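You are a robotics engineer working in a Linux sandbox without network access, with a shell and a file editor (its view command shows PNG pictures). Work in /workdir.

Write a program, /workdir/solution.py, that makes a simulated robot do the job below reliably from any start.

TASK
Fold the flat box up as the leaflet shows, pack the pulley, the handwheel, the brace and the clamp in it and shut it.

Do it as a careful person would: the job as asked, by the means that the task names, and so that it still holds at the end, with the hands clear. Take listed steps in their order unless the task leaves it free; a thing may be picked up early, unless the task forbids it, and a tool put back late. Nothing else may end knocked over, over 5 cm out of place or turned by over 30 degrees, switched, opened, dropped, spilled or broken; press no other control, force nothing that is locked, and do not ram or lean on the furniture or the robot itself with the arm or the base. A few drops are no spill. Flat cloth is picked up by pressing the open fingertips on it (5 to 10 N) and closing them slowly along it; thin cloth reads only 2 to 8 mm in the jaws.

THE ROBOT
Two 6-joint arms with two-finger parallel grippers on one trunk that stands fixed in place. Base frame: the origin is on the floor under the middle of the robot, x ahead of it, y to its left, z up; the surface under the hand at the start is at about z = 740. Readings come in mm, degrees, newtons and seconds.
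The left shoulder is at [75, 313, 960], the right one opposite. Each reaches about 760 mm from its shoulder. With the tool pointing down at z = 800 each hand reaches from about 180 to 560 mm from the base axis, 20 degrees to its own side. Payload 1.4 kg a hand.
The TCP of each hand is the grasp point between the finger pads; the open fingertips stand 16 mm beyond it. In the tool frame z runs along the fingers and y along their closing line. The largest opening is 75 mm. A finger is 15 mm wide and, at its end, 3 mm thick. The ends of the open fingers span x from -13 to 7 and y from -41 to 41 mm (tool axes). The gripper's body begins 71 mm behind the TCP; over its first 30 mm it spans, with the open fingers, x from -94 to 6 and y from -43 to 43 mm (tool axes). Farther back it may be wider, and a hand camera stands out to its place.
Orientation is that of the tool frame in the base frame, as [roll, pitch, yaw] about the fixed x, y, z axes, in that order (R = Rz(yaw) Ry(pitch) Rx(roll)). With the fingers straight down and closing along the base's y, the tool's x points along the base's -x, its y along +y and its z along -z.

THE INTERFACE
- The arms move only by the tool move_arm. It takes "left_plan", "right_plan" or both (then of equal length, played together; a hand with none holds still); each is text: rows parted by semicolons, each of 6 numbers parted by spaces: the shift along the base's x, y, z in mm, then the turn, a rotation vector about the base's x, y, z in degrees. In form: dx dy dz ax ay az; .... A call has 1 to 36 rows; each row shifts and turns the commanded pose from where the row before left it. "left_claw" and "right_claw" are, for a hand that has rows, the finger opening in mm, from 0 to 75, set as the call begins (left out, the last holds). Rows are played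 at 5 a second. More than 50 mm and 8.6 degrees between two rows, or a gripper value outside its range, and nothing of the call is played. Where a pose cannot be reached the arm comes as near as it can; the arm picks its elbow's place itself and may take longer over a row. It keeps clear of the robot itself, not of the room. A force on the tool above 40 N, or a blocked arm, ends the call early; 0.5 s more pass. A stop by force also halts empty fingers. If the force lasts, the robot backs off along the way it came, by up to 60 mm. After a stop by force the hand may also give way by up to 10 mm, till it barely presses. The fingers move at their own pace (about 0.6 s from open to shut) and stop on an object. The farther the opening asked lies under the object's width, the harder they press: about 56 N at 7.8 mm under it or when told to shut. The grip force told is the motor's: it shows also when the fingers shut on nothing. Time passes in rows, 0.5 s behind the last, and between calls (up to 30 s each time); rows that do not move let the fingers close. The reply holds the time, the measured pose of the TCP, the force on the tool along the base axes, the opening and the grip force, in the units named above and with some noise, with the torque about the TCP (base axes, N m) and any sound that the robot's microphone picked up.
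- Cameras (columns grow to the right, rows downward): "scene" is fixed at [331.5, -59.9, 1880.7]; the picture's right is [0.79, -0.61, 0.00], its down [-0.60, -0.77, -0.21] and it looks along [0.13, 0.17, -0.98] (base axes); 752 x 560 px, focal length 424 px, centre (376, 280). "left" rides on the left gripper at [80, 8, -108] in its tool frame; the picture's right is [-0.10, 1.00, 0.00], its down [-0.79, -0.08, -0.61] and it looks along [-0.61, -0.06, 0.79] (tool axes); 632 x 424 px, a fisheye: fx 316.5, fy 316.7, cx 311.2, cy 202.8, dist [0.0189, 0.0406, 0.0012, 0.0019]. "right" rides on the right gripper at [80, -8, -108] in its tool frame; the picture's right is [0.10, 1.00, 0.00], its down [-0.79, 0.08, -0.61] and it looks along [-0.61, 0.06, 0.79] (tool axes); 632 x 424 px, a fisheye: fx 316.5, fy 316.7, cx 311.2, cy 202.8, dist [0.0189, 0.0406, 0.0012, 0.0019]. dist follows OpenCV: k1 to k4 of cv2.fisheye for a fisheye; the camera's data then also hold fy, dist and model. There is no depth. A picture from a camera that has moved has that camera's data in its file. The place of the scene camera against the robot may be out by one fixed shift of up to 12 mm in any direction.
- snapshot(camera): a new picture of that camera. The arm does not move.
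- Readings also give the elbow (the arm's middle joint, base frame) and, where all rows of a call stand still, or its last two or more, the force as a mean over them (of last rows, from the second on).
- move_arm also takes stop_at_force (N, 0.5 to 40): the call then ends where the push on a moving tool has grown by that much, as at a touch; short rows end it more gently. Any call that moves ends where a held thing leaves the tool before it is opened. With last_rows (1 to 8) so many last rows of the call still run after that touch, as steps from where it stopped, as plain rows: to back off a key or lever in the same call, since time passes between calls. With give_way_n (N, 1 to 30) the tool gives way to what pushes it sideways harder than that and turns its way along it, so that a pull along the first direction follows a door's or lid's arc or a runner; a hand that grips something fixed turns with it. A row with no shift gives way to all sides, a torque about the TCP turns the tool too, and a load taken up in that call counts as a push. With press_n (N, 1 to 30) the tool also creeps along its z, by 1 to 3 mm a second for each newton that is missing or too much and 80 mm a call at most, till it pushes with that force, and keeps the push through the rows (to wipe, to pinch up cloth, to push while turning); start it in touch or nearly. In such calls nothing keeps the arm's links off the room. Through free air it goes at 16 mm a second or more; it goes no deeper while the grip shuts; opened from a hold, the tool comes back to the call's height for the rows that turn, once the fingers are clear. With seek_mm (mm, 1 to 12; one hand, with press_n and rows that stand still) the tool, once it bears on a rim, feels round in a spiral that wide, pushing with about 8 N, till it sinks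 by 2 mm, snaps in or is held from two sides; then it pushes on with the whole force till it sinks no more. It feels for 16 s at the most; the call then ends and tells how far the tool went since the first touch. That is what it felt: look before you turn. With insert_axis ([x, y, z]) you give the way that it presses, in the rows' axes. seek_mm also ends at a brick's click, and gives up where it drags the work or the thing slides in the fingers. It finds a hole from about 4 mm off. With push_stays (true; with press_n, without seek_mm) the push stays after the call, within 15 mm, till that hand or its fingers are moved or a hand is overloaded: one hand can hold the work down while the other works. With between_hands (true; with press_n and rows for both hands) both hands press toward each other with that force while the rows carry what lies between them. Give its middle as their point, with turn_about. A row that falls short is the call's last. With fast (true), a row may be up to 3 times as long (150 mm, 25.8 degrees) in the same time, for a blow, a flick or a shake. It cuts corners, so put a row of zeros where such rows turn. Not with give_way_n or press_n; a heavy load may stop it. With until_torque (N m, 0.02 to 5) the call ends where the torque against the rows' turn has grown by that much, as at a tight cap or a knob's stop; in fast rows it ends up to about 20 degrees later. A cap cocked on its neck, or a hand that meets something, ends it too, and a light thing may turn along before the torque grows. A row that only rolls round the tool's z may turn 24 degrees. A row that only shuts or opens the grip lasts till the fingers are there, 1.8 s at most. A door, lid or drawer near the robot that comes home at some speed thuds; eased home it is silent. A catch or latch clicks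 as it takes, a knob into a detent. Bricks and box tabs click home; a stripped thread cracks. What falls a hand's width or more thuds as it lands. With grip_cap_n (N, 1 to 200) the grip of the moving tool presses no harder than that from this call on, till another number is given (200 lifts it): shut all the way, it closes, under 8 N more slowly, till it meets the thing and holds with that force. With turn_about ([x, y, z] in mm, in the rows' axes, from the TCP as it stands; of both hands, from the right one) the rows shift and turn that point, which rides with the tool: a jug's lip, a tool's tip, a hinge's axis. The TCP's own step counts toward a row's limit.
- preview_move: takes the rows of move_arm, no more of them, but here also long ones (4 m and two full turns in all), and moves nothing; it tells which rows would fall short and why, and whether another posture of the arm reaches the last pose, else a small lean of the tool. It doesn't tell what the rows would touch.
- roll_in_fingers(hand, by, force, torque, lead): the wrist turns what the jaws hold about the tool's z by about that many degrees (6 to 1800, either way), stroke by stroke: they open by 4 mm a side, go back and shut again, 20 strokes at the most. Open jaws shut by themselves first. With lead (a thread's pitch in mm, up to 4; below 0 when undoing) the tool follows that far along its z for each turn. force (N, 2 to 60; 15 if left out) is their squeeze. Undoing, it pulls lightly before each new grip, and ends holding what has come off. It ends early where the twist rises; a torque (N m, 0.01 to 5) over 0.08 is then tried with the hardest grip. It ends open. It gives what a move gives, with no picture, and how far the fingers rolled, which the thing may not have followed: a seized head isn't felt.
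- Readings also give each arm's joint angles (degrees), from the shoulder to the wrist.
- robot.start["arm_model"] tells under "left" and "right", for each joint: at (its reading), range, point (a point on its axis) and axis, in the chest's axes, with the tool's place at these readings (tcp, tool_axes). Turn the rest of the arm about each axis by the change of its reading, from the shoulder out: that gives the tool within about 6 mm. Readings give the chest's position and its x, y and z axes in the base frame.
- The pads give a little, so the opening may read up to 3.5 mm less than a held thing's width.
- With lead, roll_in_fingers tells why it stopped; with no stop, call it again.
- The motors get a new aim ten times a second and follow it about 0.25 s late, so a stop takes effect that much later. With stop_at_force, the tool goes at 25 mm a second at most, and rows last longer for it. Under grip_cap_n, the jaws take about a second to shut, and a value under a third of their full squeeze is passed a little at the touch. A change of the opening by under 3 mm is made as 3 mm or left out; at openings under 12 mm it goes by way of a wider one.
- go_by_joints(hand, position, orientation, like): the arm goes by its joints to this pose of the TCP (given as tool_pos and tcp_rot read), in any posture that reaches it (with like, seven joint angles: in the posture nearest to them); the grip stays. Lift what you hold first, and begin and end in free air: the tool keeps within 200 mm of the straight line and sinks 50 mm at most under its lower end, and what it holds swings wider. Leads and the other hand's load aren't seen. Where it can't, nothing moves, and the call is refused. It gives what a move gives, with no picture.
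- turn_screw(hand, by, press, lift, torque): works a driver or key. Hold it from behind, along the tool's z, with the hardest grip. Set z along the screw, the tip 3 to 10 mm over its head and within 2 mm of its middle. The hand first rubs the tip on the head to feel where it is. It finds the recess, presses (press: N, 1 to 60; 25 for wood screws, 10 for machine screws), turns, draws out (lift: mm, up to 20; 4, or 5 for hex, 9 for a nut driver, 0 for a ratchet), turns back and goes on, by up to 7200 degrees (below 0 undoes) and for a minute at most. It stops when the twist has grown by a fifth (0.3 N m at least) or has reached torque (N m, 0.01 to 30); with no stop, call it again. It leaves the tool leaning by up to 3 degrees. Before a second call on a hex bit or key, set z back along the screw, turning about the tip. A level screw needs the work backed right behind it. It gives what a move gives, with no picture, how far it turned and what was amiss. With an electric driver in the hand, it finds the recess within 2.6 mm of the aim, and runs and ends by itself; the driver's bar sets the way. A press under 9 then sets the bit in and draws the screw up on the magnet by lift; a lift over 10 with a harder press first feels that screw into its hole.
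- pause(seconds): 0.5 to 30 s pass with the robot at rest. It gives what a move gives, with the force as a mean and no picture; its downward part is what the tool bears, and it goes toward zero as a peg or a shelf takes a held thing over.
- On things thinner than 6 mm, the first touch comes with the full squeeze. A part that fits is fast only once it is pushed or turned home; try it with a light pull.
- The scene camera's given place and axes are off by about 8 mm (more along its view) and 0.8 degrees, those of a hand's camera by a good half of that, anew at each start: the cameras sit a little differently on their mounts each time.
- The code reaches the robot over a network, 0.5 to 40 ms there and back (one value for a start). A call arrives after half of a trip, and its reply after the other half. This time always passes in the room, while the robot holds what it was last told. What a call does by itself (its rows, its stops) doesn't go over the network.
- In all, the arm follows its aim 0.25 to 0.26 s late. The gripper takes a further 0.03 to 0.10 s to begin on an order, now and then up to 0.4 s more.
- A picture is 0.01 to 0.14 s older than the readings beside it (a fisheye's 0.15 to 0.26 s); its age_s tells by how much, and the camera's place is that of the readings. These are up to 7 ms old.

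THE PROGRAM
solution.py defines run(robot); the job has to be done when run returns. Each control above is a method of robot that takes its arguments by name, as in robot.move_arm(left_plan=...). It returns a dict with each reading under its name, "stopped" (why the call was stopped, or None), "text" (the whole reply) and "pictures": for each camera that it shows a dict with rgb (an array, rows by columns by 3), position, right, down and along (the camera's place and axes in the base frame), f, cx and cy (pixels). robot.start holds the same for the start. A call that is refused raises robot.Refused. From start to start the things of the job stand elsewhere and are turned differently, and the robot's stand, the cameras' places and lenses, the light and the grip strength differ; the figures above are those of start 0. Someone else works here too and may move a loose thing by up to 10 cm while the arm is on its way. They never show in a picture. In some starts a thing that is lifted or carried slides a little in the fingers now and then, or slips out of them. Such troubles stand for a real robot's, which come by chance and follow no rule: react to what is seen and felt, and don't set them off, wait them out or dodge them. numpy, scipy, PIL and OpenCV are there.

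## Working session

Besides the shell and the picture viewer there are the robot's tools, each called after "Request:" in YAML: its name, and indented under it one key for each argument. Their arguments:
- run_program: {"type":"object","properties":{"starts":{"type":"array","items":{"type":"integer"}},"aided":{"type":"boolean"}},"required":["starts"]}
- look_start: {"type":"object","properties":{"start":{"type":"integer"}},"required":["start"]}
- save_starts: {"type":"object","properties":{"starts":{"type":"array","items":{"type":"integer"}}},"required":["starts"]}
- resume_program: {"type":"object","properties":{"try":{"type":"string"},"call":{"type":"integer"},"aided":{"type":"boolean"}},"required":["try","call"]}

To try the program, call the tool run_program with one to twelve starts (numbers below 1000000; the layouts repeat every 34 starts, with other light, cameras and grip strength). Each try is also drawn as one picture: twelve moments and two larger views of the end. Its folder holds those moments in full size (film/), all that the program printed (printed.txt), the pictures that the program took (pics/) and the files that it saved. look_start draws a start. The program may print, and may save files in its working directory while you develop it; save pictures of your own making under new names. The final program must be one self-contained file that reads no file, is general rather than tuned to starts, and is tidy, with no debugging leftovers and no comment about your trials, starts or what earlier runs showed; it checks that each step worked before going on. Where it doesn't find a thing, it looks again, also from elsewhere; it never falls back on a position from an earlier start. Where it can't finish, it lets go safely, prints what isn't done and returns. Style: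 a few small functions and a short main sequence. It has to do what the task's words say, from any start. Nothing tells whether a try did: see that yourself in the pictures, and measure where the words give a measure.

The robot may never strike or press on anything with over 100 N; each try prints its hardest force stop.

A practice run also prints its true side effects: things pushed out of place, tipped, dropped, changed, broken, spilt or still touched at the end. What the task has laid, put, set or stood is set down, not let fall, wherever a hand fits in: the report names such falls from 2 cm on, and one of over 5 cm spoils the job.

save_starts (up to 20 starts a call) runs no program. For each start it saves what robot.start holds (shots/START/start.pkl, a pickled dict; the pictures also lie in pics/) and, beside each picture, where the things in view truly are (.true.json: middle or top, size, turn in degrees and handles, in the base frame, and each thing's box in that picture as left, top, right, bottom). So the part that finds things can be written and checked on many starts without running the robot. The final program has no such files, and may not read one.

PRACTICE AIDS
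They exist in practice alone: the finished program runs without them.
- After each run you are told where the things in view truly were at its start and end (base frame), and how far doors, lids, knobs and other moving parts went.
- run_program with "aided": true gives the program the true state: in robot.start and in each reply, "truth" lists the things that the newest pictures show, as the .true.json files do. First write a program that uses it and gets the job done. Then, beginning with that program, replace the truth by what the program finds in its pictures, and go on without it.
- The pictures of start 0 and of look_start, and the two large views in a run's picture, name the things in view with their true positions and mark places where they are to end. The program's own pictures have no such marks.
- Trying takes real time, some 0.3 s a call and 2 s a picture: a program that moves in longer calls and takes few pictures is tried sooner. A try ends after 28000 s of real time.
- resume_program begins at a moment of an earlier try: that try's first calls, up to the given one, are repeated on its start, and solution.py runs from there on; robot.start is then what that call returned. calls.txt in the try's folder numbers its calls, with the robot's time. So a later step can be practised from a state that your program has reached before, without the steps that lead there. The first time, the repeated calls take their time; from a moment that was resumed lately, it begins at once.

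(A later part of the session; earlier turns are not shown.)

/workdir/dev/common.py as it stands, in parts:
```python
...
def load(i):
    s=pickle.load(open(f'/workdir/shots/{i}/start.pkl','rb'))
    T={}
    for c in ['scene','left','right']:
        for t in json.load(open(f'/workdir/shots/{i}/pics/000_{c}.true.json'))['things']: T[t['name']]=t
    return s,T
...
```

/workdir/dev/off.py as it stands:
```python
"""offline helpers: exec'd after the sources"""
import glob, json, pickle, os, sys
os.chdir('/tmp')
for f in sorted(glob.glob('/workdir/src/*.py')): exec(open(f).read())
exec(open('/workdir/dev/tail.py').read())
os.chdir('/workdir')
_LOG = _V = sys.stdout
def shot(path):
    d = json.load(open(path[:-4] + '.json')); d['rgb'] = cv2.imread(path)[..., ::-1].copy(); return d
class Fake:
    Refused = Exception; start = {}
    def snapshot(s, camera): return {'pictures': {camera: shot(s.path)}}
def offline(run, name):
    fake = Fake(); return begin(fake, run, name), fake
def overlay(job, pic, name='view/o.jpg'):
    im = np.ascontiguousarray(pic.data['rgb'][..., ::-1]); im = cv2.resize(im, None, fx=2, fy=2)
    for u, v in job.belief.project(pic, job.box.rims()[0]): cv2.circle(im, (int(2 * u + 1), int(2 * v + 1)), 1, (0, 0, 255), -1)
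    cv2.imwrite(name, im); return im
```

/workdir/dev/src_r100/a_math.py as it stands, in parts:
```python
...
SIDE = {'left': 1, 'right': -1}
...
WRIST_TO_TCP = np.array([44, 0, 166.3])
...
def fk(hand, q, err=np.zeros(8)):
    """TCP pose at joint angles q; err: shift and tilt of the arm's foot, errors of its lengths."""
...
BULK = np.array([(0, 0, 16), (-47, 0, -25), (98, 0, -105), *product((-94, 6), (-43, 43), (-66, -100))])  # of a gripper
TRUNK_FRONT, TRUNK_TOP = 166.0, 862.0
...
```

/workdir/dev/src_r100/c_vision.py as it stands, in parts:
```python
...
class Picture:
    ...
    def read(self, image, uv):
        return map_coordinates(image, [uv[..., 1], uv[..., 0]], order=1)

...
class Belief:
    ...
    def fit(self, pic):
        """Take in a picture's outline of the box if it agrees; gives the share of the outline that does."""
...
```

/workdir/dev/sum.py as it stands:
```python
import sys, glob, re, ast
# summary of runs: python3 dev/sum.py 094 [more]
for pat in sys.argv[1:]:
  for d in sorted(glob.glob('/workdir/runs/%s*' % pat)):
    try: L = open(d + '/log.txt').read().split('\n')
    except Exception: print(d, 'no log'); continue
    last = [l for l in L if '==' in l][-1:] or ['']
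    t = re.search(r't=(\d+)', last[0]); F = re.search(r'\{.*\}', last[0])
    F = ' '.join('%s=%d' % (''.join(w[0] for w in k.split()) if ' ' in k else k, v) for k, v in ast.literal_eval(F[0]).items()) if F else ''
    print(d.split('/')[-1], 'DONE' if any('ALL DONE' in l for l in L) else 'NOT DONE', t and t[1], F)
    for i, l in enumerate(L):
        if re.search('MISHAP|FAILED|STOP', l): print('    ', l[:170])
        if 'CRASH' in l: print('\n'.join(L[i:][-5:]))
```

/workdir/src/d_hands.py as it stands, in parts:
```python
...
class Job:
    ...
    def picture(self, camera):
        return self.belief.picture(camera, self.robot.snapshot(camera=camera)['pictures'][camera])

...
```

Request:
run_program:
  starts: [32,29,13,26,5]
  aided: true

```text
start 32: the program ran to its end; ended at 529 s after 210 calls; force stops 0; side effects: none; picture: runs/101_start32/film.png
truly, at the start (base frame, mm): flat box middle [429.0, -92.0, 741.0], turned -71.0 degrees; pulley middle [426.0, 138.0, 753.0], turned 51.0 degrees; flat box inside top [431.0, -91.0, 743.0], turned -71.0 degrees; handwheel middle [475.0, 199.0, 753.0], turned 61.0 degrees; brace middle [365.0, 187.0, 753.0], turned 43.0 degrees; clamp middle [414.0, 248.0, 753.0], turned 76.0 degrees; flat box left front ear middle [287.0, -13.0, 742.0], turned to 0.0 degrees (shut 90.0, open 0.0); flat box wall top middle [301.0, -135.0, 741.0], turned to 0.0 degrees (shut 90.0, open 0.0); flat box inner wall middle [275.0, -144.0, 741.0], turned to 0.0 degrees (shut 90.0, open 0.0); flat box front wall middle [327.0, -126.0, 742.0], turned to -0.0 degrees (shut 90.0, open 0.0); flat box left side middle [391.0, 23.0, 742.0], turned to 0.0 degrees (shut 90.0, open 0.0); order tray middle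 [420.0, 193.0, 745.0], turned 51.0 degrees; flat box right front ear middle [364.0, -241.0, 742.0], turned to -0.0 degrees (shut 90.0, open 0.0); flat box left back ear middle [493.0, 57.0, 741.0], turned to 0.0 degrees (shut 90.0, open 0.0); flat box right side middle [468.0, -206.0, 742.0], turned to 0.0 degrees (shut 90.0, open 0.0); flat box back wall middle [532.0, -57.0, 742.0], turned to 0.3 degrees (shut 90.0, open 0.0)
truly, at the end (base frame, mm): flat box middle [431.0, -206.0, 742.0], turned -176.0 degrees; pulley middle [426.0, 138.0, 753.0], turned 51.0 degrees; flat box inside top [431.0, -208.0, 743.0], turned -176.0 degrees; handwheel middle [475.0, 199.0, 753.0], turned 61.0 degrees; brace middle [365.0, 187.0, 753.0], turned 43.0 degrees; clamp middle [414.0, 248.0, 753.0], turned 76.0 degrees; flat box right lid wing middle [334.0, -427.0, 742.0], turned to 1.1 degrees (shut 90.0, open 0.0); flat box right back ear middle [337.0, -320.0, 765.0], turned to -1.3 degrees (shut 90.0, open 0.0); flat box lid flap middle [450.0, -516.0, 742.0], turned to 0.3 degrees (shut 90.0, open 0.0); flat box lid middle [444.0, -417.0, 741.0], turned to 0.0 degrees (shut 90.0, open 0.0); flat box back wall middle [438.0, -314.0, 742.0], turned to -0.0 degrees (shut 90.0, open 0.0); flat box right side middle [331.0, -212.0, 765.0], turned to 81.9 degrees (shut 90.0, open 0.0); folded teal t-shirt middle [461.0, -741.0, 771.0], turned -89.0 degrees; folded teal t-shirt middle [470.0, -737.0, 750.0], turned -91.0 degrees; flat box left lid wing middle [554.0, -414.0, 742.0], turned to 0.2 degrees (shut 90.0, open 0.0); flat box left back ear middle [538.0, -308.0, 765.0], turned to -1.1 degrees (shut 90.0, open 0.0)
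truly, parts that move: flat box left front ear turns from 90 (shut) to 0 (open) degrees: 0 at the start, -5.3 to 0.3 on the way, -1.1 at the end; flat box wall top turns from 90 (shut) to 0 (open) degrees: 0 at the start, 0 to 0 on the way, 0 at the end; flat box inner wall turns from 90 (shut) to 0 (open) degrees: 0 at the start, 0 to 0 on the way, 0 at the end; flat box front wall turns from 90 (shut) to 0 (open) degrees: -0 at the start, -0.2 to 0.2 on the way, 0.1 at the end; flat box left side turns from 90 (shut) to 0 (open) degrees: 0 at the start, 0 to 137.1 on the way, 80.6 at the end; flat box right front ear turns from 90 (shut) to 0 (open) degrees: -0 at the start, -7.5 to 0.2 on the way, -1.2 at the end; flat box left back ear turns from 90 (shut) to 0 (open) degrees: 0 at the start, -5.3 to 0.3 on the way, -1.1 at the end; flat box right side turns from 90 (shut) to 0 (open) degrees: 0 at the start, 0 to 138.1 on the way, 81.9 at the end
[ WARN:0@15.897] global loadsave.cpp:1063 imwrite_ Unsupported depth image for selected encoder is fallbacked to CV_8U.

start 29: the program ran to its end; ended at 853 s after 338 calls; force stops 4, the hardest at 48 N; side effects: none; picture: runs/101_start29/film.png
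truly, at the start (base frame, mm): flat box middle [499.0, -370.0, 742.0], turned -5.0 degrees; pulley middle [408.0, 158.0, 753.0], turned 152.0 degrees; flat box inside top [499.0, -368.0, 744.0], turned -5.0 degrees; handwheel middle [339.0, 195.0, 753.0], turned 162.0 degrees; brace middle [372.0, 89.0, 753.0], turned 144.0 degrees; clamp middle [303.0, 126.0, 753.0], turned 177.0 degrees; flat box left lid wing middle [409.0, -146.0, 742.0], turned to 0.0 degrees (shut 90.0, open 0.0); flat box left back ear middle [389.0, -251.0, 742.0], turned to -0.0 degrees (shut 90.0, open 0.0); flat box lid middle [519.0, -160.0, 742.0], turned to -0.0 degrees (shut 90.0, open 0.0); flat box left side middle [379.0, -359.0, 742.0], turned to 0.0 degrees (shut 90.0, open 0.0); flat box back wall middle [509.0, -262.0, 743.0], turned to -0.2 degrees (shut 90.0, open 0.0); flat box lid flap middle [528.0, -62.0, 742.0], turned to -0.0 degrees (shut 90.0, open 0.0); flat box right lid wing middle [629.0, -167.0, 743.0], turned to -0.0 degrees (shut 90.0, open 0.0); flat box left front ear middle [368.0, -468.0, 742.0], turned to 0.1 degrees (shut 90.0, open 0.0); flat box right back ear middle [629.0, -274.0, 743.0], turned to 0.1 degrees (shut 90.0, open 0.0); fan carrier middle [586.0, 439.0, 764.0], turned 0.0 degrees
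truly, at the end (base frame, mm): flat box middle [404.0, -204.0, 742.0], turned -177.0 degrees; pulley middle [408.0, 158.0, 753.0], turned 152.0 degrees; flat box inside top [404.0, -205.0, 743.0], turned -177.0 degrees; handwheel middle [339.0, 195.0, 753.0], turned 162.0 degrees; brace middle [372.0, 89.0, 753.0], turned 144.0 degrees; clamp middle [303.0, 126.0, 753.0], turned 177.0 degrees; flat box right lid wing middle [305.0, -424.0, 742.0], turned to 0.2 degrees (shut 90.0, open 0.0); flat box right back ear middle [309.0, -316.0, 765.0], turned to -1.2 degrees (shut 90.0, open 0.0); flat box lid flap middle [420.0, -513.0, 742.0], turned to 0.5 degrees (shut 90.0, open 0.0); flat box lid middle [415.0, -415.0, 741.0], turned to 0.0 degrees (shut 90.0, open 0.0); flat box back wall middle [410.0, -312.0, 742.0], turned to -0.0 degrees (shut 90.0, open 0.0); flat box right side middle [304.0, -209.0, 765.0], turned to 80.4 degrees (shut 90.0, open 0.0); flat box left lid wing middle [526.0, -412.0, 742.0], turned to 0.4 degrees (shut 90.0, open 0.0); flat box left back ear middle [511.0, -306.0, 765.0], turned to -1.1 degrees (shut 90.0, open 0.0); fan carrier middle [586.0, 439.0, 764.0], turned 0.0 degrees; folded teal t-shirt middle [411.0, -841.0, 771.0], turned -89.0 degrees
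truly, parts that move: flat box left lid wing turns from 90 (shut) to 0 (open) degrees: 0 at the start, 0 to 0.5 on the way, 0.4 at the end; flat box left back ear turns from 90 (shut) to 0 (open) degrees: -0 at the start, -1.9 to 0.3 on the way, -1.1 at the end; flat box lid turns from 90 (shut) to 0 (open) degrees: -0 at the start, -0 to -0 on the way, 0 at the end; flat box left side turns from 90 (shut) to 0 (open) degrees: 0 at the start, 0 to 135.3 on the way, 79.4 at the end; flat box back wall turns from 90 (shut) to 0 (open) degrees: -0.2 at the start, -0.2 to 0.2 on the way, -0 at the end; flat box lid flap turns from 90 (shut) to 0 (open) degrees: -0 at the start, -0 to 0.7 on the way, 0.5 at the end; flat box right lid wing turns from 90 (shut) to 0 (open) degrees: -0 at the start, -0 to 0.4 on the way, 0.2 at the end; flat box left front ear turns from 90 (shut) to 0 (open) degrees: 0.1 at the start, -1.9 to 0.1 on the way, -1.1 at the end
[ WARN:0@15.497] global loadsave.cpp:1063 imwrite_ Unsupported depth image for selected encoder is fallbacked to CV_8U.
calibrate left: the blank does not slide into place
fold side near side: a hand has met something
fold side near side: a hand has met something
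fold side near side: a hand has met something
fold side near side: a hand has met something

start 13: the program ran to its end; ended at 435 s after 170 calls; force stops 0; side effects: none; picture: runs/101_start13/film.png
truly, at the start (base frame, mm): flat box middle [467.0, -256.0, 741.0], turned -36.0 degrees; pulley middle [596.0, 115.0, 753.0], turned 95.0 degrees; flat box inside top [468.0, -255.0, 743.0], turned -36.0 degrees; handwheel middle [589.0, 192.0, 753.0], turned 105.0 degrees; brace middle [518.0, 108.0, 753.0], turned 87.0 degrees; clamp middle [511.0, 186.0, 753.0], turned 120.0 degrees; flat box left side middle [369.0, -186.0, 741.0], turned to 0.0 degrees (shut 90.0, open 0.0); flat box left front ear middle [305.0, -275.0, 741.0], turned to -0.0 degrees (shut 90.0, open 0.0); flat box left back ear middle [432.0, -98.0, 741.0], turned to 0.0 degrees (shut 90.0, open 0.0); flat box front wall middle [404.0, -344.0, 741.0], turned to -0.0 degrees (shut 90.0, open 0.0); flat box wall top middle [388.0, -366.0, 741.0], turned to -0.0 degrees (shut 90.0, open 0.0); flat box inner wall middle [372.0, -388.0, 741.0], turned to -0.0 degrees (shut 90.0, open 0.0); flat box back wall middle [530.0, -168.0, 741.0], turned to -0.0 degrees (shut 90.0, open 0.0); flat box left lid wing middle [502.0, -17.0, 741.0], turned to 0.0 degrees (shut 90.0, open 0.0); flat box lid middle [590.0, -84.0, 741.0], turned to 0.0 degrees (shut 90.0, open 0.0); flat box right side middle [565.0, -326.0, 741.0], turned to 0.0 degrees (shut 90.0, open 0.0)
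truly, at the end (base frame, mm): flat box middle [402.0, -214.0, 742.0], turned -178.0 degrees; pulley middle [596.0, 115.0, 753.0], turned 95.0 degrees; flat box inside top [402.0, -216.0, 743.0], turned -178.0 degrees; handwheel middle [589.0, 192.0, 753.0], turned 105.0 degrees; brace middle [518.0, 108.0, 753.0], turned 87.0 degrees; clamp middle [511.0, 186.0, 753.0], turned 120.0 degrees; flat box right lid wing middle [299.0, -432.0, 742.0], turned to 0.3 degrees (shut 90.0, open 0.0); flat box right back ear middle [297.0, -324.0, 764.0], turned to -18.9 degrees (shut 90.0, open 0.0); flat box lid flap middle [413.0, -524.0, 742.0], turned to 0.2 degrees (shut 90.0, open 0.0); flat box lid middle [409.0, -425.0, 741.0], turned to 0.0 degrees (shut 90.0, open 0.0); flat box back wall middle [406.0, -322.0, 742.0], turned to -0.0 degrees (shut 90.0, open 0.0); flat box right side middle [302.0, -217.0, 765.0], turned to 80.2 degrees (shut 90.0, open 0.0); flat box left lid wing middle [520.0, -424.0, 742.0], turned to 0.2 degrees (shut 90.0, open 0.0); flat box left back ear middle [507.0, -318.0, 765.0], turned to -1.2 degrees (shut 90.0, open 0.0); folded teal t-shirt middle [461.0, -791.0, 771.0], turned -89.0 degrees; folded teal t-shirt middle [469.0, -787.0, 750.0], turned -91.0 degrees
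truly, parts that move: flat box left side turns from 90 (shut) to 0 (open) degrees: 0 at the start, 0 to 135.1 on the way, 79.3 at the end; flat box left front ear turns from 90 (shut) to 0 (open) degrees: -0 at the start, -1.5 to 0.2 on the way, -1.2 at the end; flat box left back ear turns from 90 (shut) to 0 (open) degrees: 0 at the start, -1.5 to 0.2 on the way, -1.2 at the end; flat box front wall turns from 90 (shut) to 0 (open) degrees: -0 at the start, -0.5 to 0.1 on the way, 0.1 at the end; flat box wall top turns from 90 (shut) to 0 (open) degrees: -0 at the start, -0 to -0 on the way, 0 at the end; flat box inner wall turns from 90 (shut) to 0 (open) degrees: -0 at the start, -0 to -0 on the way, -0 at the end; flat box back wall turns from 90 (shut) to 0 (open) degrees: -0 at the start, -0 to 0.2 on the way, -0 at the end; flat box left lid wing turns from 90 (shut) to 0 (open) degrees: 0 at the start, 0 to 0.2 on the way, 0.2 at the end
[ WARN:0@14.864] global loadsave.cpp:1063 imwrite_ Unsupported depth image for selected encoder is fallbacked to CV_8U.

start 26: the program ran to its end; ended at 483 s after 189 calls; force stops 0; side effects: none; picture: runs/101_start26/film.png
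truly, at the start (base frame, mm): flat box middle [503.0, -153.0, 742.0], turned -136.0 degrees; pulley middle [486.0, 290.0, 753.0], turned -66.0 degrees; flat box inside top [504.0, -154.0, 744.0], turned -136.0 degrees; handwheel middle [518.0, 219.0, 753.0], turned -56.0 degrees; brace middle [557.0, 323.0, 753.0], turned -74.0 degrees; clamp middle [590.0, 252.0, 753.0], turned -41.0 degrees; flat box right front ear middle [340.0, -156.0, 742.0], turned to 0.0 degrees (shut 90.0, open 0.0); flat box inner wall middle [390.0, -35.0, 742.0], turned to -0.0 degrees (shut 90.0, open 0.0); flat box wall top middle [409.0, -55.0, 742.0], turned to -0.0 degrees (shut 90.0, open 0.0); flat box front wall middle [428.0, -74.0, 742.0], turned to -0.0 degrees (shut 90.0, open 0.0); flat box right side middle [415.0, -236.0, 742.0], turned to 0.0 degrees (shut 90.0, open 0.0); flat box left front ear middle [514.0, 10.0, 743.0], turned to -0.0 degrees (shut 90.0, open 0.0); flat box right back ear middle [490.0, -314.0, 742.0], turned to -0.0 degrees (shut 90.0, open 0.0); flat box left side middle [590.0, -69.0, 743.0], turned to -0.0 degrees (shut 90.0, open 0.0); flat box back wall middle [577.0, -231.0, 742.0], turned to -0.0 degrees (shut 90.0, open 0.0)
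truly, at the end (base frame, mm): flat box middle [416.0, -204.0, 741.0], turned -175.0 degrees; pulley middle [486.0, 290.0, 753.0], turned -66.0 degrees; flat box inside top [416.0, -206.0, 743.0], turned -175.0 degrees; handwheel middle [518.0, 219.0, 753.0], turned -56.0 degrees; brace middle [557.0, 323.0, 753.0], turned -74.0 degrees; clamp middle [590.0, 252.0, 753.0], turned -41.0 degrees; flat box right lid wing middle [324.0, -427.0, 742.0], turned to 0.2 degrees (shut 90.0, open 0.0); flat box right back ear middle [325.0, -319.0, 765.0], turned to -0.9 degrees (shut 90.0, open 0.0); flat box lid flap middle [441.0, -513.0, 742.0], turned to 0.3 degrees (shut 90.0, open 0.0); flat box lid middle [433.0, -414.0, 742.0], turned to -0.0 degrees (shut 90.0, open 0.0); flat box back wall middle [425.0, -312.0, 742.0], turned to 0.0 degrees (shut 90.0, open 0.0); folded teal t-shirt middle [461.0, -691.0, 771.0], turned -89.0 degrees; flat box right side middle [316.0, -212.0, 765.0], turned to 81.5 degrees (shut 90.0, open 0.0); folded teal t-shirt middle [470.0, -687.0, 750.0], turned -91.0 degrees; flat box left lid wing middle [544.0, -409.0, 742.0], turned to 0.8 degrees (shut 90.0, open 0.0); flat box left back ear middle [525.0, -303.0, 765.0], turned to -1.1 degrees (shut 90.0, open 0.0)
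truly, parts that move: flat box right front ear turns from 90 (shut) to 0 (open) degrees: 0 at the start, -5.6 to 0.3 on the way, -0.9 at the end; flat box inner wall turns from 90 (shut) to 0 (open) degrees: -0 at the start, -0 to -0 on the way, 0 at the end; flat box wall top turns from 90 (shut) to 0 (open) degrees: -0 at the start, -0 to 0.1 on the way, 0 at the end; flat box front wall turns from 90 (shut) to 0 (open) degrees: -0 at the start, -0 to 0.2 on the way, 0.1 at the end; flat box right side turns from 90 (shut) to 0 (open) degrees: 0 at the start, 0 to 137.2 on the way, 81.5 at the end; flat box left front ear turns from 90 (shut) to 0 (open) degrees: -0 at the start, -5.2 to 0.2 on the way, -1 at the end; flat box right back ear turns from 90 (shut) to 0 (open) degrees: -0 at the start, -5.6 to 0.4 on the way, -0.9 at the end; flat box left side turns from 90 (shut) to 0 (open) degrees: -0 at the start, -0 to 137 on the way, 80.9 at the end
[ WARN:0@16.262] global loadsave.cpp:1063 imwrite_ Unsupported depth image for selected encoder is fallbacked to CV_8U.
calibrate left: the box is not as expected
calibrate left: the box is not as expected

start 5: the program ran to its end; ended at 401 s after 155 calls; force stops 1, the hardest at 44 N; side effects: none; picture: runs/101_start5/film.png
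truly, at the start (base frame, mm): flat box middle [483.0, -30.0, 741.0], turned 174.0 degrees; pulley middle [395.0, 237.0, 753.0], turned 27.0 degrees; flat box inside top [483.0, -31.0, 743.0], turned 174.0 degrees; handwheel middle [465.0, 272.0, 753.0], turned 37.0 degrees; brace middle [360.0, 306.0, 753.0], turned 19.0 degrees; clamp middle [429.0, 342.0, 753.0], turned 52.0 degrees; order tray middle [412.0, 289.0, 745.0], turned 27.0 degrees; flat box right side middle [363.0, -16.0, 741.0], turned to 0.0 degrees (shut 90.0, open 0.0); flat box right back ear middle [351.0, -123.0, 741.0], turned to 0.0 degrees (shut 90.0, open 0.0); flat box right front ear middle [375.0, 93.0, 741.0], turned to -0.0 degrees (shut 90.0, open 0.0); flat box right lid wing middle [349.0, -230.0, 741.0], turned to 0.0 degrees (shut 90.0, open 0.0); flat box inner wall middle [501.0, 132.0, 741.0], turned to 0.0 degrees (shut 90.0, open 0.0); flat box back wall middle [471.0, -137.0, 741.0], turned to -0.0 degrees (shut 90.0, open 0.0); flat box wall top middle [498.0, 105.0, 741.0], turned to -0.0 degrees (shut 90.0, open 0.0); flat box front wall middle [495.0, 78.0, 741.0], turned to -0.0 degrees (shut 90.0, open 0.0); flat box lid middle [459.0, -240.0, 741.0], turned to 0.0 degrees (shut 90.0, open 0.0)
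truly, at the end (base frame, mm): flat box middle [396.0, -203.0, 741.0], turned 177.0 degrees; pulley middle [395.0, 237.0, 753.0], turned 27.0 degrees; flat box inside top [396.0, -205.0, 743.0], turned 177.0 degrees; handwheel middle [465.0, 272.0, 753.0], turned 37.0 degrees; brace middle [360.0, 306.0, 753.0], turned 19.0 degrees; clamp middle [429.0, 342.0, 753.0], turned 52.0 degrees; flat box right lid wing middle [275.0, -411.0, 742.0], turned to 0.1 degrees (shut 90.0, open 0.0); flat box lid flap middle [381.0, -512.0, 742.0], turned to 0.0 degrees (shut 90.0, open 0.0); flat box lid middle [386.0, -414.0, 741.0], turned to -0.0 degrees (shut 90.0, open 0.0); flat box right back ear middle [291.0, -305.0, 765.0], turned to -1.0 degrees (shut 90.0, open 0.0); folded teal t-shirt middle [461.0, -642.0, 771.0], turned -88.0 degrees; flat box back wall middle [391.0, -311.0, 741.0], turned to 0.0 degrees (shut 90.0, open 0.0); folded teal t-shirt middle [470.0, -638.0, 750.0], turned -91.0 degrees; flat box left lid wing middle [496.0, -422.0, 742.0], turned to 0.2 degrees (shut 90.0, open 0.0); order tray middle [412.0, 289.0, 745.0], turned 27.0 degrees; flat box left back ear middle [492.0, -315.0, 765.0], turned to -1.2 degrees (shut 90.0, open 0.0)
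truly, parts that move: flat box right side turns from 90 (shut) to 0 (open) degrees: 0 at the start, 0 to 137.1 on the way, 81.2 at the end; flat box right back ear turns from 90 (shut) to 0 (open) degrees: 0 at the start, -5.3 to 0.2 on the way, -1 at the end; flat box right front ear turns from 90 (shut) to 0 (open) degrees: -0 at the start, -5.3 to -0 on the way, -1 at the end; flat box right lid wing turns from 90 (shut) to 0 (open) degrees: 0 at the start, 0 to 0.2 on the way, 0.1 at the end; flat box inner wall turns from 90 (shut) to 0 (open) degrees: 0 at the start, 0 to 0 on the way, -0 at the end; flat box back wall turns from 90 (shut) to 0 (open) degrees: -0 at the start, -0 to 0.3 on the way, 0 at the end; flat box wall top turns from 90 (shut) to 0 (open) degrees: -0 at the start, -0 to -0 on the way, 0 at the end; flat box front wall turns from 90 (shut) to 0 (open) degrees: -0 at the start, -0 to 0.1 on the way, 0.1 at the end
[ WARN:0@16.074] global loadsave.cpp:1063 imwrite_ Unsupported depth image for selected encoder is fallbacked to CV_8U.
fold side near side: a hand has met something
```

```bash
cd /workdir; python3 dev/sum.py 101 | cut -c1-200; for s in 32 29 13 26 5; do echo "-- $s"; grep " slide" runs/101_start$s/log.txt | sed 's/^\([0-9]*\) slide.*\[\([^]]*\)\]$/\1:\2/' | tr -s ' ' | tr '\n' '|'; echo; done; grep -h level runs/101_start*/log.txt | awk '{printf "%s ", $3}'; echo; grep -B7 "bite.*force on the tool" runs/101_start{5,29}/moves.txt | cut -d- -f2- | cut -c1-130 | head -34
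```

```text
101_start13 DONE 427 ns=80 fs=79 nfe=-19 nbe=-19
101_start26 DONE 476 ns=82 fs=81
     94 MISHAP calibrate left the box is not as expected  [ 346. -202. -176.]
     98 MISHAP calibrate left the box is not as expected  [ 346. -202. -176.]
101_start29 DONE 846 ns=80 fs=79
     33 drag STOP  ["right hand out of reach, approached as far as the arm can: row 6 (row 6: the arm would meet the robot's body; "]
     161 MISHAP calibrate left the blank does not slide into place  [ 336.6 -211.  -177. ]
     258 bite STOP stopped in row 11 (right hand): the force on the tool passed its limit 
     258 MISHAP fold side near side a hand has met something  [ 404.8 -207.2 -178.6]
     271 bite STOP stopped in row 9 (right hand): the force on the tool passed its limit  
     271 MISHAP fold side near side a hand has met something  [ 404.6 -208.  -178.3]
     284 bite STOP stopped in row 9 (right hand): the force on the tool passed its limit  
     284 MISHAP fold side near side a hand has met something  [ 403.  -205.4 -177.9]
     297 bite STOP stopped in row 9 (right hand): the force on the tool passed its limit  
     297 MISHAP fold side near side a hand has met something  [ 402.8 -205.6 -177.9]
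101_start32 DONE 521 ns=82 fs=81
101_start5 DONE 393 ns=81 fs=81
     114 bite STOP stopped in row 9 (right hand): the force on the tool passed its limit  
     114 MISHAP fold side near side a hand has met something  [ 395.8 -202.8  176.7]
-- 32
20: 328. -131. -72.|27: 293.2 -236.2 -70.3|34: 293.6 -263. -69.6|41: 294.2 -288. -68.9|53: 288. -209. -130.|60: 304. -209.4 -129.6|72: 314. -183. -166.|79: 347. -183.4 -165.8|91: 347. -183. -173.|98: 365.6 -183. -172.2|110: 367. -185. -177.|117: 342.4 -202.2 -176.2|159: 342.2 -206. -177. |166: 415.4 -201. -177. |173: 427.6 -204. -177. |
-- 29
20: 401. -370.4 -6.2|27: 316.6 -371.2 -6.5|34: 294.2 -369.8 -6.5|41: 309.6 -337.4 -7.3|53: 242.6 -313.4 -43. |60: 259.8 -313. -43.3|72: 214.6 -237.1 -101. |79: 227.6 -262.6 -100.6|86: 244.6 -262. -101. |98: 278. -203. -162.|105: 294.8 -202. -162.1|112: 294. -230.2 -161.2|124: 295. -230.1 -169.8|135: 297. -231.4 -173.8|142: 316.2 -230. -174.1|154: 317.4 -231. -176.4|161 MISHAP calibrate left the blank does not slide into place [ 336.6 -211. -177. ]|227: 334.4 -218. -178.3|234: 388.2 -204.6 -178.6|241: 403.6 -205. -178.3|
-- 13
11: 466.7 -255.9 -35.5|18: 325. -326.6 -35.1|30: 289.3 -263. -96.1|41: 330. -204. -161.|52: 341. -205. -173.|63: 344. -206. -176.|103: 340.2 -214.2 -177.9|110: 398.2 -206.8 -177.9|
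-- 26
20: 425.2 -224.6 -137.1|27: 332.8 -226.4 -138. |34: 310.2 -229. -138.5|46: 316. -211. -165.|53: 334.2 -211. -165.5|65: 339. -212. -173.|72: 358.4 -209.8 -172.8|84: 362. -211. -176.|91: 346.4 -202. -176.4|143: 346.2 -206.4 -176.7|150: 413.2 -202. -175.9|
-- 5
11:483. -30. 174.|18: 480.2 -105.2 173.5|30: 479. -106. 177.|37: 352.4 -190. 177.6|45: 352. -190. 178.|52: 338. -200. 177.5|90: 339. -205. 177.1|97: 394. -201. 177.1|
2.0 2.2 2.7 2.3 2.7 1.9 1.5 2.7 2.7 3.0 3.0 3.1 1.9 3.4 0.7 2.8 2.6 
107 bite r [115  46   0] F [ -6  -1 -28] w 74.5 g 0   
108 bite r [113  47   0] F [-11   1 -30] w 72.4 g 11   
109 bite r [108  46   6] F [-11   0 -27] w 69.1 g 15   {'near side': 6}
110 bite r [106  46  10] F [-10  -2 -27] w 68.4 g 10   {'near side': 15}
111 bite r [105  46  12] F [ -8   0 -22] w 67.3 g 14   {'near side': 22}
112 bite r [104  47  15] F [ -8   1 -20] w 65.5 g 11   {'near side': 31}
113 let_go r [119  44  19] F [2 0 3] w 74.9 g 0   {'near side': 10}
8   0 -24] w 74.5 g 0 stopped in row 9 (right hand): the force on the tool passed its limit   
-
251 bite r [119  47   1] F [  1  -1 -37] w 74.2 g 0   
252 bite r [119  47   2] F [ -4   0 -27] w 56.6 g 7   
253 bite r [115  47   7] F [ -9   0 -18] w 54.4 g 13   {'near side': 6}
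254 bite r [114  47   9] F [-10  -1 -25] w 54.1 g 11   {'near side': 14}
255 bite r [113  47  11] F [ -8   1 -20] w 53.8 g 10   {'near side': 18}
256 bite r [112  47  13] F [ -7   1 -23] w 52.5 g 10   {'near side': 25}
257 let_go r [131  46  20] F [ 2 -1  2] w 74.9 g 0   {'near side': 6}
22] w 74.6 g 0 stopped in row 11 (right hand): the force on the tool passed its limit  
-
265 look left 0.64/0.5 [ 407.6 -204.8  181.6] err [ 4.2  0.2 -0.1] {'near side': (0, 6)}
266 pin l [-32 -70  -7] F [ -2   3 -27] w 74.9 g 0   
267 fold_side r [119  44  29] F [-1  1 -1] w 74.9 g 0   
268 look right 0.83/0.5 [ 408.1 -204.9  181.7] err [ 3.7  2.1 -0.1] {'near side': (0, 6)}
269 feel r [120  46   9] F [ -2   0 -13] w 74.9 g 0   
269 level 2.7
270 fold_side r [119  45  20] F [3 0 2] w 74.9 g 0   
20] w 74.6 g 0 stopped in row 9 (right hand): the force on the tool passed its limit   
-
278 look left 0.88/0.5 [ 406.  -202.9  182.1] err [ 4.4  0.1 -0.2] {'near side': (0, 6)}
279 pin l [-35 -68  -5] F [ -3   4 -26] w 74.6 g 0   
280 fold_side r [118  45  29] F [-1  0 -1] w 74.9 g 0   
281 look right 0.82/0.5 [ 406.  -202.8  182.2] err [3.4 1.4 0. ] {'near side': (0, 6)}
282 feel r [119  45  10] F [ -2  -1 -10] w 74.9 g 0   
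282 level 3.0
283 fold_side r [118  44  21] F [ 4 -2  2] w 74.9 g 0   
```

```bash
cd /workdir; awk '$1>=90 && $1<=106' runs/101_start26/moves.txt | cut -c1-160; awk '$1>=35 && $1<=46' runs/100_start1/moves.txt | cut -c1-160; grep -h "look" runs/10[01]_start*/moves.txt | grep -o " 0\.[0-9]*/[0-9.A-Za-z]*" | sort | uniq -c | awk '{printf "%s:%s ",$2,$1}'; grep -n "^9[0-9]\b" runs/101_start26/calls.txt | cut -c1-100 | head; ls runs/101_start26/pics | grep left | grep png
```

```text
90 drag r [ -1 -50 128] F [2 0 0] w 66.1 g 0   
91 look right 0.65/0.5 [ 346.3 -200.4  183.3] err [-0.1  1.6 -0.3] 
91 slide [ 346.3 -200.4  183.3] [ 350.4 -270.3] [ 347. -200.  180.] [ 346.4 -202.  -176.4]
92 calibrate_left r [115 294 185] F [-2  1  1] w 66.1 g 0   
93 calibrate l [  47 -161  150] F [-2  3  1] w 75.0 g 0   
94 MISHAP calibrate left the box is not as expected  [ 346. -202. -176.]
95 withdraw l [  67 -705  186] F [-1  0  0] w 75.0 g 0   
97 calibrate l [  46 -156  151] F [-2  3  1] w 75.0 g 0   
98 MISHAP calibrate left the box is not as expected  [ 346. -202. -176.]
99 withdraw l [  70 -705  186] F [ 1  0 -1] w 75.0 g 0   
101 calibrate l [  45 -158  150] F [-1  1  0] w 75.0 g 0   
102 look left [ 345.8 -200.3  183.3] err [-0.2  1.7 -0.7] 
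103 calibrate l [ -42 -171  150] F [-2  1  1] w 75.0 g 0   
104 look left [ 345.7 -200.   183.4] err [-0.3  2.  -0.6] 
105 calibrate l [ 99 -88 150] F [ 1 -4  0] w 75.0 g 0   
106 look left [ 345.7 -199.9  183.4] err [-0.7  2.1 -0.3] 
106 == calibrate left t=270 [ 346.3 -201.9 -176.3] {}
106 choose fold_side r [12, 20, 18, 1] 16
106 choose pin l [0, 0] 63
35 feel r [ 2 34  4] F [-2  0 -7] w 65.9 g 0   
36 feel r [ 2 35  3] F [ -1   1 -15] w 65.9 g 0   
37 drag r [-14  16  63] F [2 0 2] w 65.9 g 0   
38 drag r [  1 -50 128] F [1 0 0] w 65.9 g 0   
39 look right 0.52/None [ 340.  -236.   183.7] err [-5.2  0.   0.2] 
39 MISHAP calibrate left the box is not as expected  [ 345.2 -236.  -176.5]
40 withdraw r [  0 -52 196] F [-1  0  1] w 74.9 g 0   
41 withdraw r [109 255 185] F [ 0  0 -1] w 74.9 g 0   
43 calibrate l [  46 -176  149] F [ 2 -5 -1] w 74.9 g 0   
44 look left [ 343.6 -236.4  183.3] err [-1.4 -0.4 -0.7] 
45 calibrate l [ -45 -172  153] F [-2  2  1] w 74.9 g 0   
46 look left [ 343.9 -236.9  183.3] err [-1.1 -0.9 -0.7] 
0.52/None:1 0.58/None:1 0.59/0.5:1 0.61/None:1 0.62/0.5:1 0.64/0.5:3 0.65/0.5:2 0.66/0.5:1 0.68/0.5:2 0.69/0.5:3 0.70/0.5:2 0.71/0.5:2 0.72/0.5:1 0.73/0.5:3 0.74/0.5:5 0.75/0.5:3 0.76/0.5:4 0.77/0.5:4 0.78/0.5:4 0.79/0.5:5 0.80/0.5:4 0.80/6:1 0.81/0.5:7 0.82/0.5:8 0.83/0.5:10 0.84/0.5:5 0.85/0.5:9 0.86/0.5:15 0.87/0.5:9 0.88/0.5:15 0.89/0.5:19 0.90/0.5:12 0.91/0.5:19 0.92/0.5:26 0.93/0.5:25 0.94/0.5:26 0.95/0.5:39 0.95/6:1 0.96/0.5:25 0.97/0.5:34 0.98/0.5:28 0.99/0.5:29 90:90 225.3 s move_arm
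91:91 225.3 s snapshot
92:92 230.0 s move_arm
93:93 235.3 s move_arm
94:94 235.3 s snapshot
95:95 241.7 s move_arm
96:96 241.7 s snapshot
97:97 248.0 s move_arm
98:98 248.1 s snapshot
99:99 254.4 s move_arm
000_left.png
050_left.png
075_left.png
098_left.png
120_left.png
125_left.png
129_left.png
131_left.png
134_left.png
136_left.png
187_left.png
```

```bash
cd /workdir; cat > dev/v4.py <<'E'
exec(open('/workdir/dev/off.py').read())
job,fake=offline('101_start26','calibrate left'); ims=[]
for f in ('120_left','131_left'):
    d=shot(f'runs/101_start26/pics/{f}.png'); pic=job.belief.picture('left',d); print(job.belief.fit(pic))
    im=overlay(job,pic); k=np.dstack([(pic.kind<0)*255,(pic.kind==0)*0,(pic.kind>0)*255]).astype(np.uint8)
    ims.append(np.hstack([cv2.resize(im,None,fx=.5,fy=.5),k]))
cv2.imwrite('view/a.jpg',np.vstack(ims))
E
python3 dev/v4.py
```

```text
0.5602409638554217
0.890295358649789
```

View /workdir/view/a.jpg

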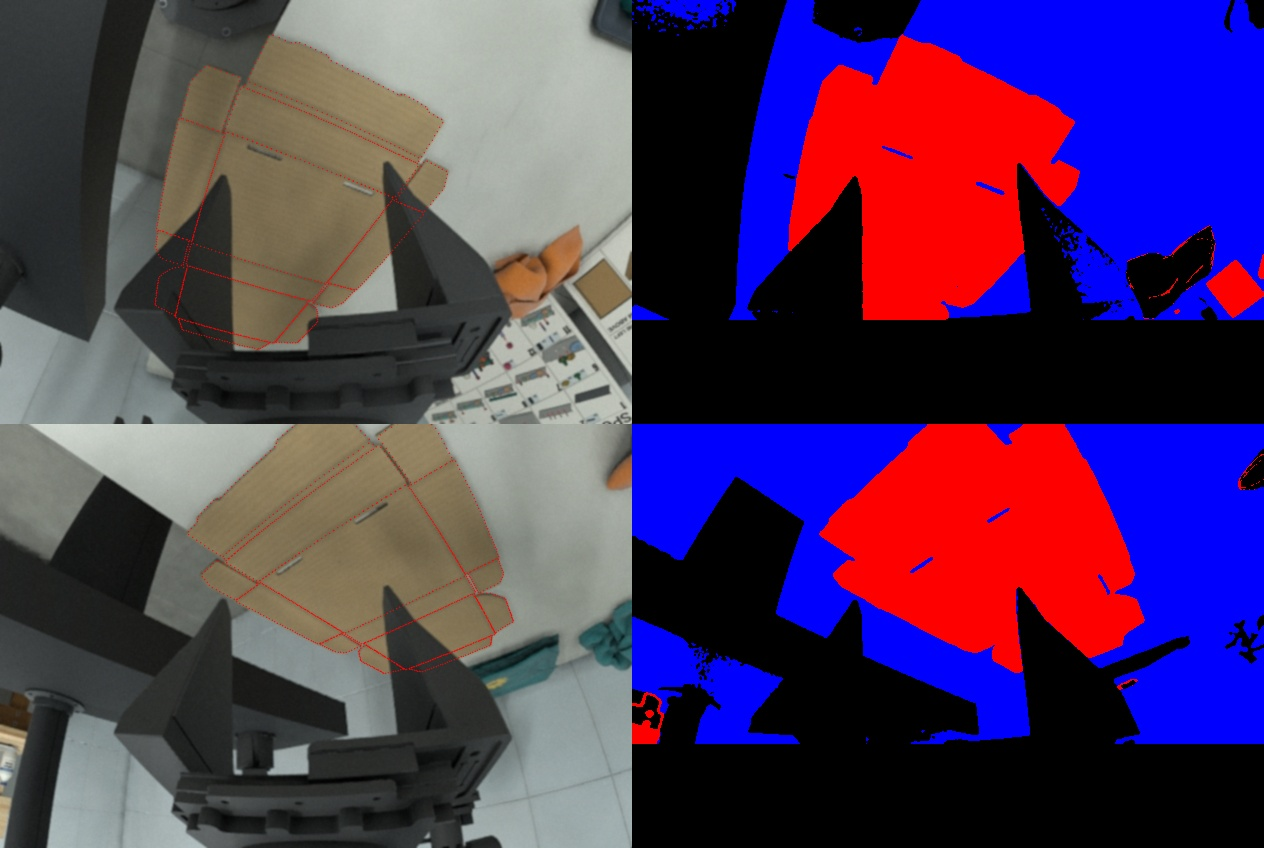

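```bash
cd /workdir; cat > dev/stops.py <<'E'
exec(open('/workdir/dev/off.py').read())
for d in sorted(sum((glob.glob(f'runs/{p}_start*') for p in sys.argv[1:]),[])):
    try: log=pickle.load(open(d+'/log.pkl','rb'))
    except: continue
    ns={int(l.split()[0]):l for l in open(d+'/log.txt') if "robot's body" in l}
    seen=set()
    for n,fn,h,q,qa,F,tip in log:
        if n in ns and ('right hand' in ns[n])==(h=='right') and fn not in seen:
            seen.add(fn)
            p,R=fk(h,q); B=p+BULK@R.T; w=p-R@WRIST_TO_TCP; base=np.array([60,300*SIDE[h]])
            dist=np.linalg.norm(B[:,:2]-base,axis=1); k=dist.argmin(); tr=np.maximum(B[:,0]-TRUNK_FRONT,B[:,2]-TRUNK_TOP)
            print(d[5:],n,fn,h[0],'q',q.round().astype(int),'tcp',p.round().astype(int),'wrist',w.round().astype(int),'r',round(np.linalg.norm(w[:2]-base)),'base',round(dist[k]),k,B[k].round().astype(int),'trunk',round(tr.min()),tr.argmin())
E
python3 dev/stops.py 096 099 100 101; grep -h "choose bend_on_lid\|choose hold_wall" runs/100_start{1,4,2}/moves.txt | head -30 | cut -c1-80
```

```text
096_start2 351 bend r q [122 -17 142  63 133  -1] tcp [  98 -148  934] wrist [ -31 -157 1048] r 169 base 49 2 [  85 -258 1026] trunk 60 0
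099_start4 41 spin r q [ -1  17 147  -7  88   0] tcp [ 336 -297  754] wrist [ 312 -303  924] r 252 base 145 2 [ 205 -298  813] trunk 39 2
100_start1 28 spin r q [-28  20 138   6  92   1] tcp [ 301 -435  757] wrist [ 302 -431  929] r 275 base 154 2 [ 196 -372  833] trunk 30 2
100_start1 305 bend_on_lid r q [ 82 -32 130  83 119  13] tcp [ 144 -227  985] wrist [  78 -171 1134] r 131 base 10 2 [  61 -310 1068] trunk 109 0
100_start2 320 bend r q [ 93 -13 153  28 133 -37] tcp [ 185 -124  890] wrist [  52 -119  998] r 181 base 125 2 [ 162 -227  987] trunk 25 5
100_start2 372 find_part l q [ 20 -11 136  56  89  -1] tcp [208 246 890] wrist [ 252  231 1056] r 204 base 61 2 [118 282 996] trunk 42 0
100_start29 364 bend r q [ 89 -13 153  27 133 -42] tcp [ 198 -134  886] wrist [  65 -120  993] r 180 base 132 2 [ 173 -231  989] trunk 18 5
100_start32 335 bend r q [ 86  -9 151  26 131 -47] tcp [ 206 -126  883] wrist [  73 -110  992] r 191 base 145 10 [ 118 -167  934] trunk 15 5
100_start4 351 bend r q [ 81 -27 162  18 122 -55] tcp [ 206 -137  880] wrist [  83 -152 1000] r 150 base 125 10 [ 126 -194  928] trunk 28 5
101_start29 33 drag r q [ -7 -10 136  54  91  -2] tcp [ 221 -324  884] wrist [ 265 -326 1050] r 207 base 65 2 [ 124 -313  989] trunk 55 0
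125 choose hold_wall r [[96, 50], [1, 0], 1, -20] 15
189 choose hold_wall r [[96, 50], [1, 0], 1, -20] 11
207 choose hold_wall r [[96, 50], [1, 0], 1, -20] 11
216 choose hold_wall r [[96, 50], [1, 0], 1, -30] 19
254 choose hold_wall l [[0, -81], [0, -1], 1, 0] 16
273 choose hold_wall l [[0, -81], [0, -1], 1, -34] 24
282 choose hold_wall l [[25, -81], [0, -1], 1, -24] 10
288 choose bend_on_lid r [20, 0] 10
298 choose hold_wall l [[25, -81], [0, -1], 1, -24] 11
304 choose bend_on_lid r [20, 0] 8
310 choose hold_wall l [[25, -81], [0, -1], 1, -24] 12
316 choose bend_on_lid r [20, 0] 8
322 choose hold_wall l [[25, -81], [0, -1], 1, -24] 12
328 choose bend_on_lid r [20, 0] 7
334 choose hold_wall l [[25, -81], [0, -1], 1, -24] 10
340 choose bend_on_lid r [20, 0] 7
346 choose hold_wall l [[25, -81], [0, -1], 1, -24] 10
352 choose bend_on_lid r [20, 0] 7
171 choose hold_wall r [[96, 50], [1, 0], 1, -30] 20
235 choose hold_wall r [[96, 50], [1, 0], 1, -30] 16
253 choose hold_wall r [[96, 50], [1, 0], 1, -30] 15
262 choose hold_wall r [[96, 50], [1, 0], 1, -30] 26
298 choose hold_wall l [[0, -81], [0, -1], 1, 0] 31
317 choose hold_wall l [[25, -81], [0, -1], 1, -12] 12
326 choose hold_wall l [[25, -81], [0, -1], 1, -12] 14
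332 choose bend_on_lid r [30, 0] 10
342 choose hold_wall l [[25, -81], [0, -1], 1, -12] 12
348 choose bend_on_lid r [10, 0] 13
359 choose hold_wall l [[25, -81], [0, -1], 1, -12] 10
368 choose hold_wall l [[0, -81], [0, -1], 1, 0] 31
```

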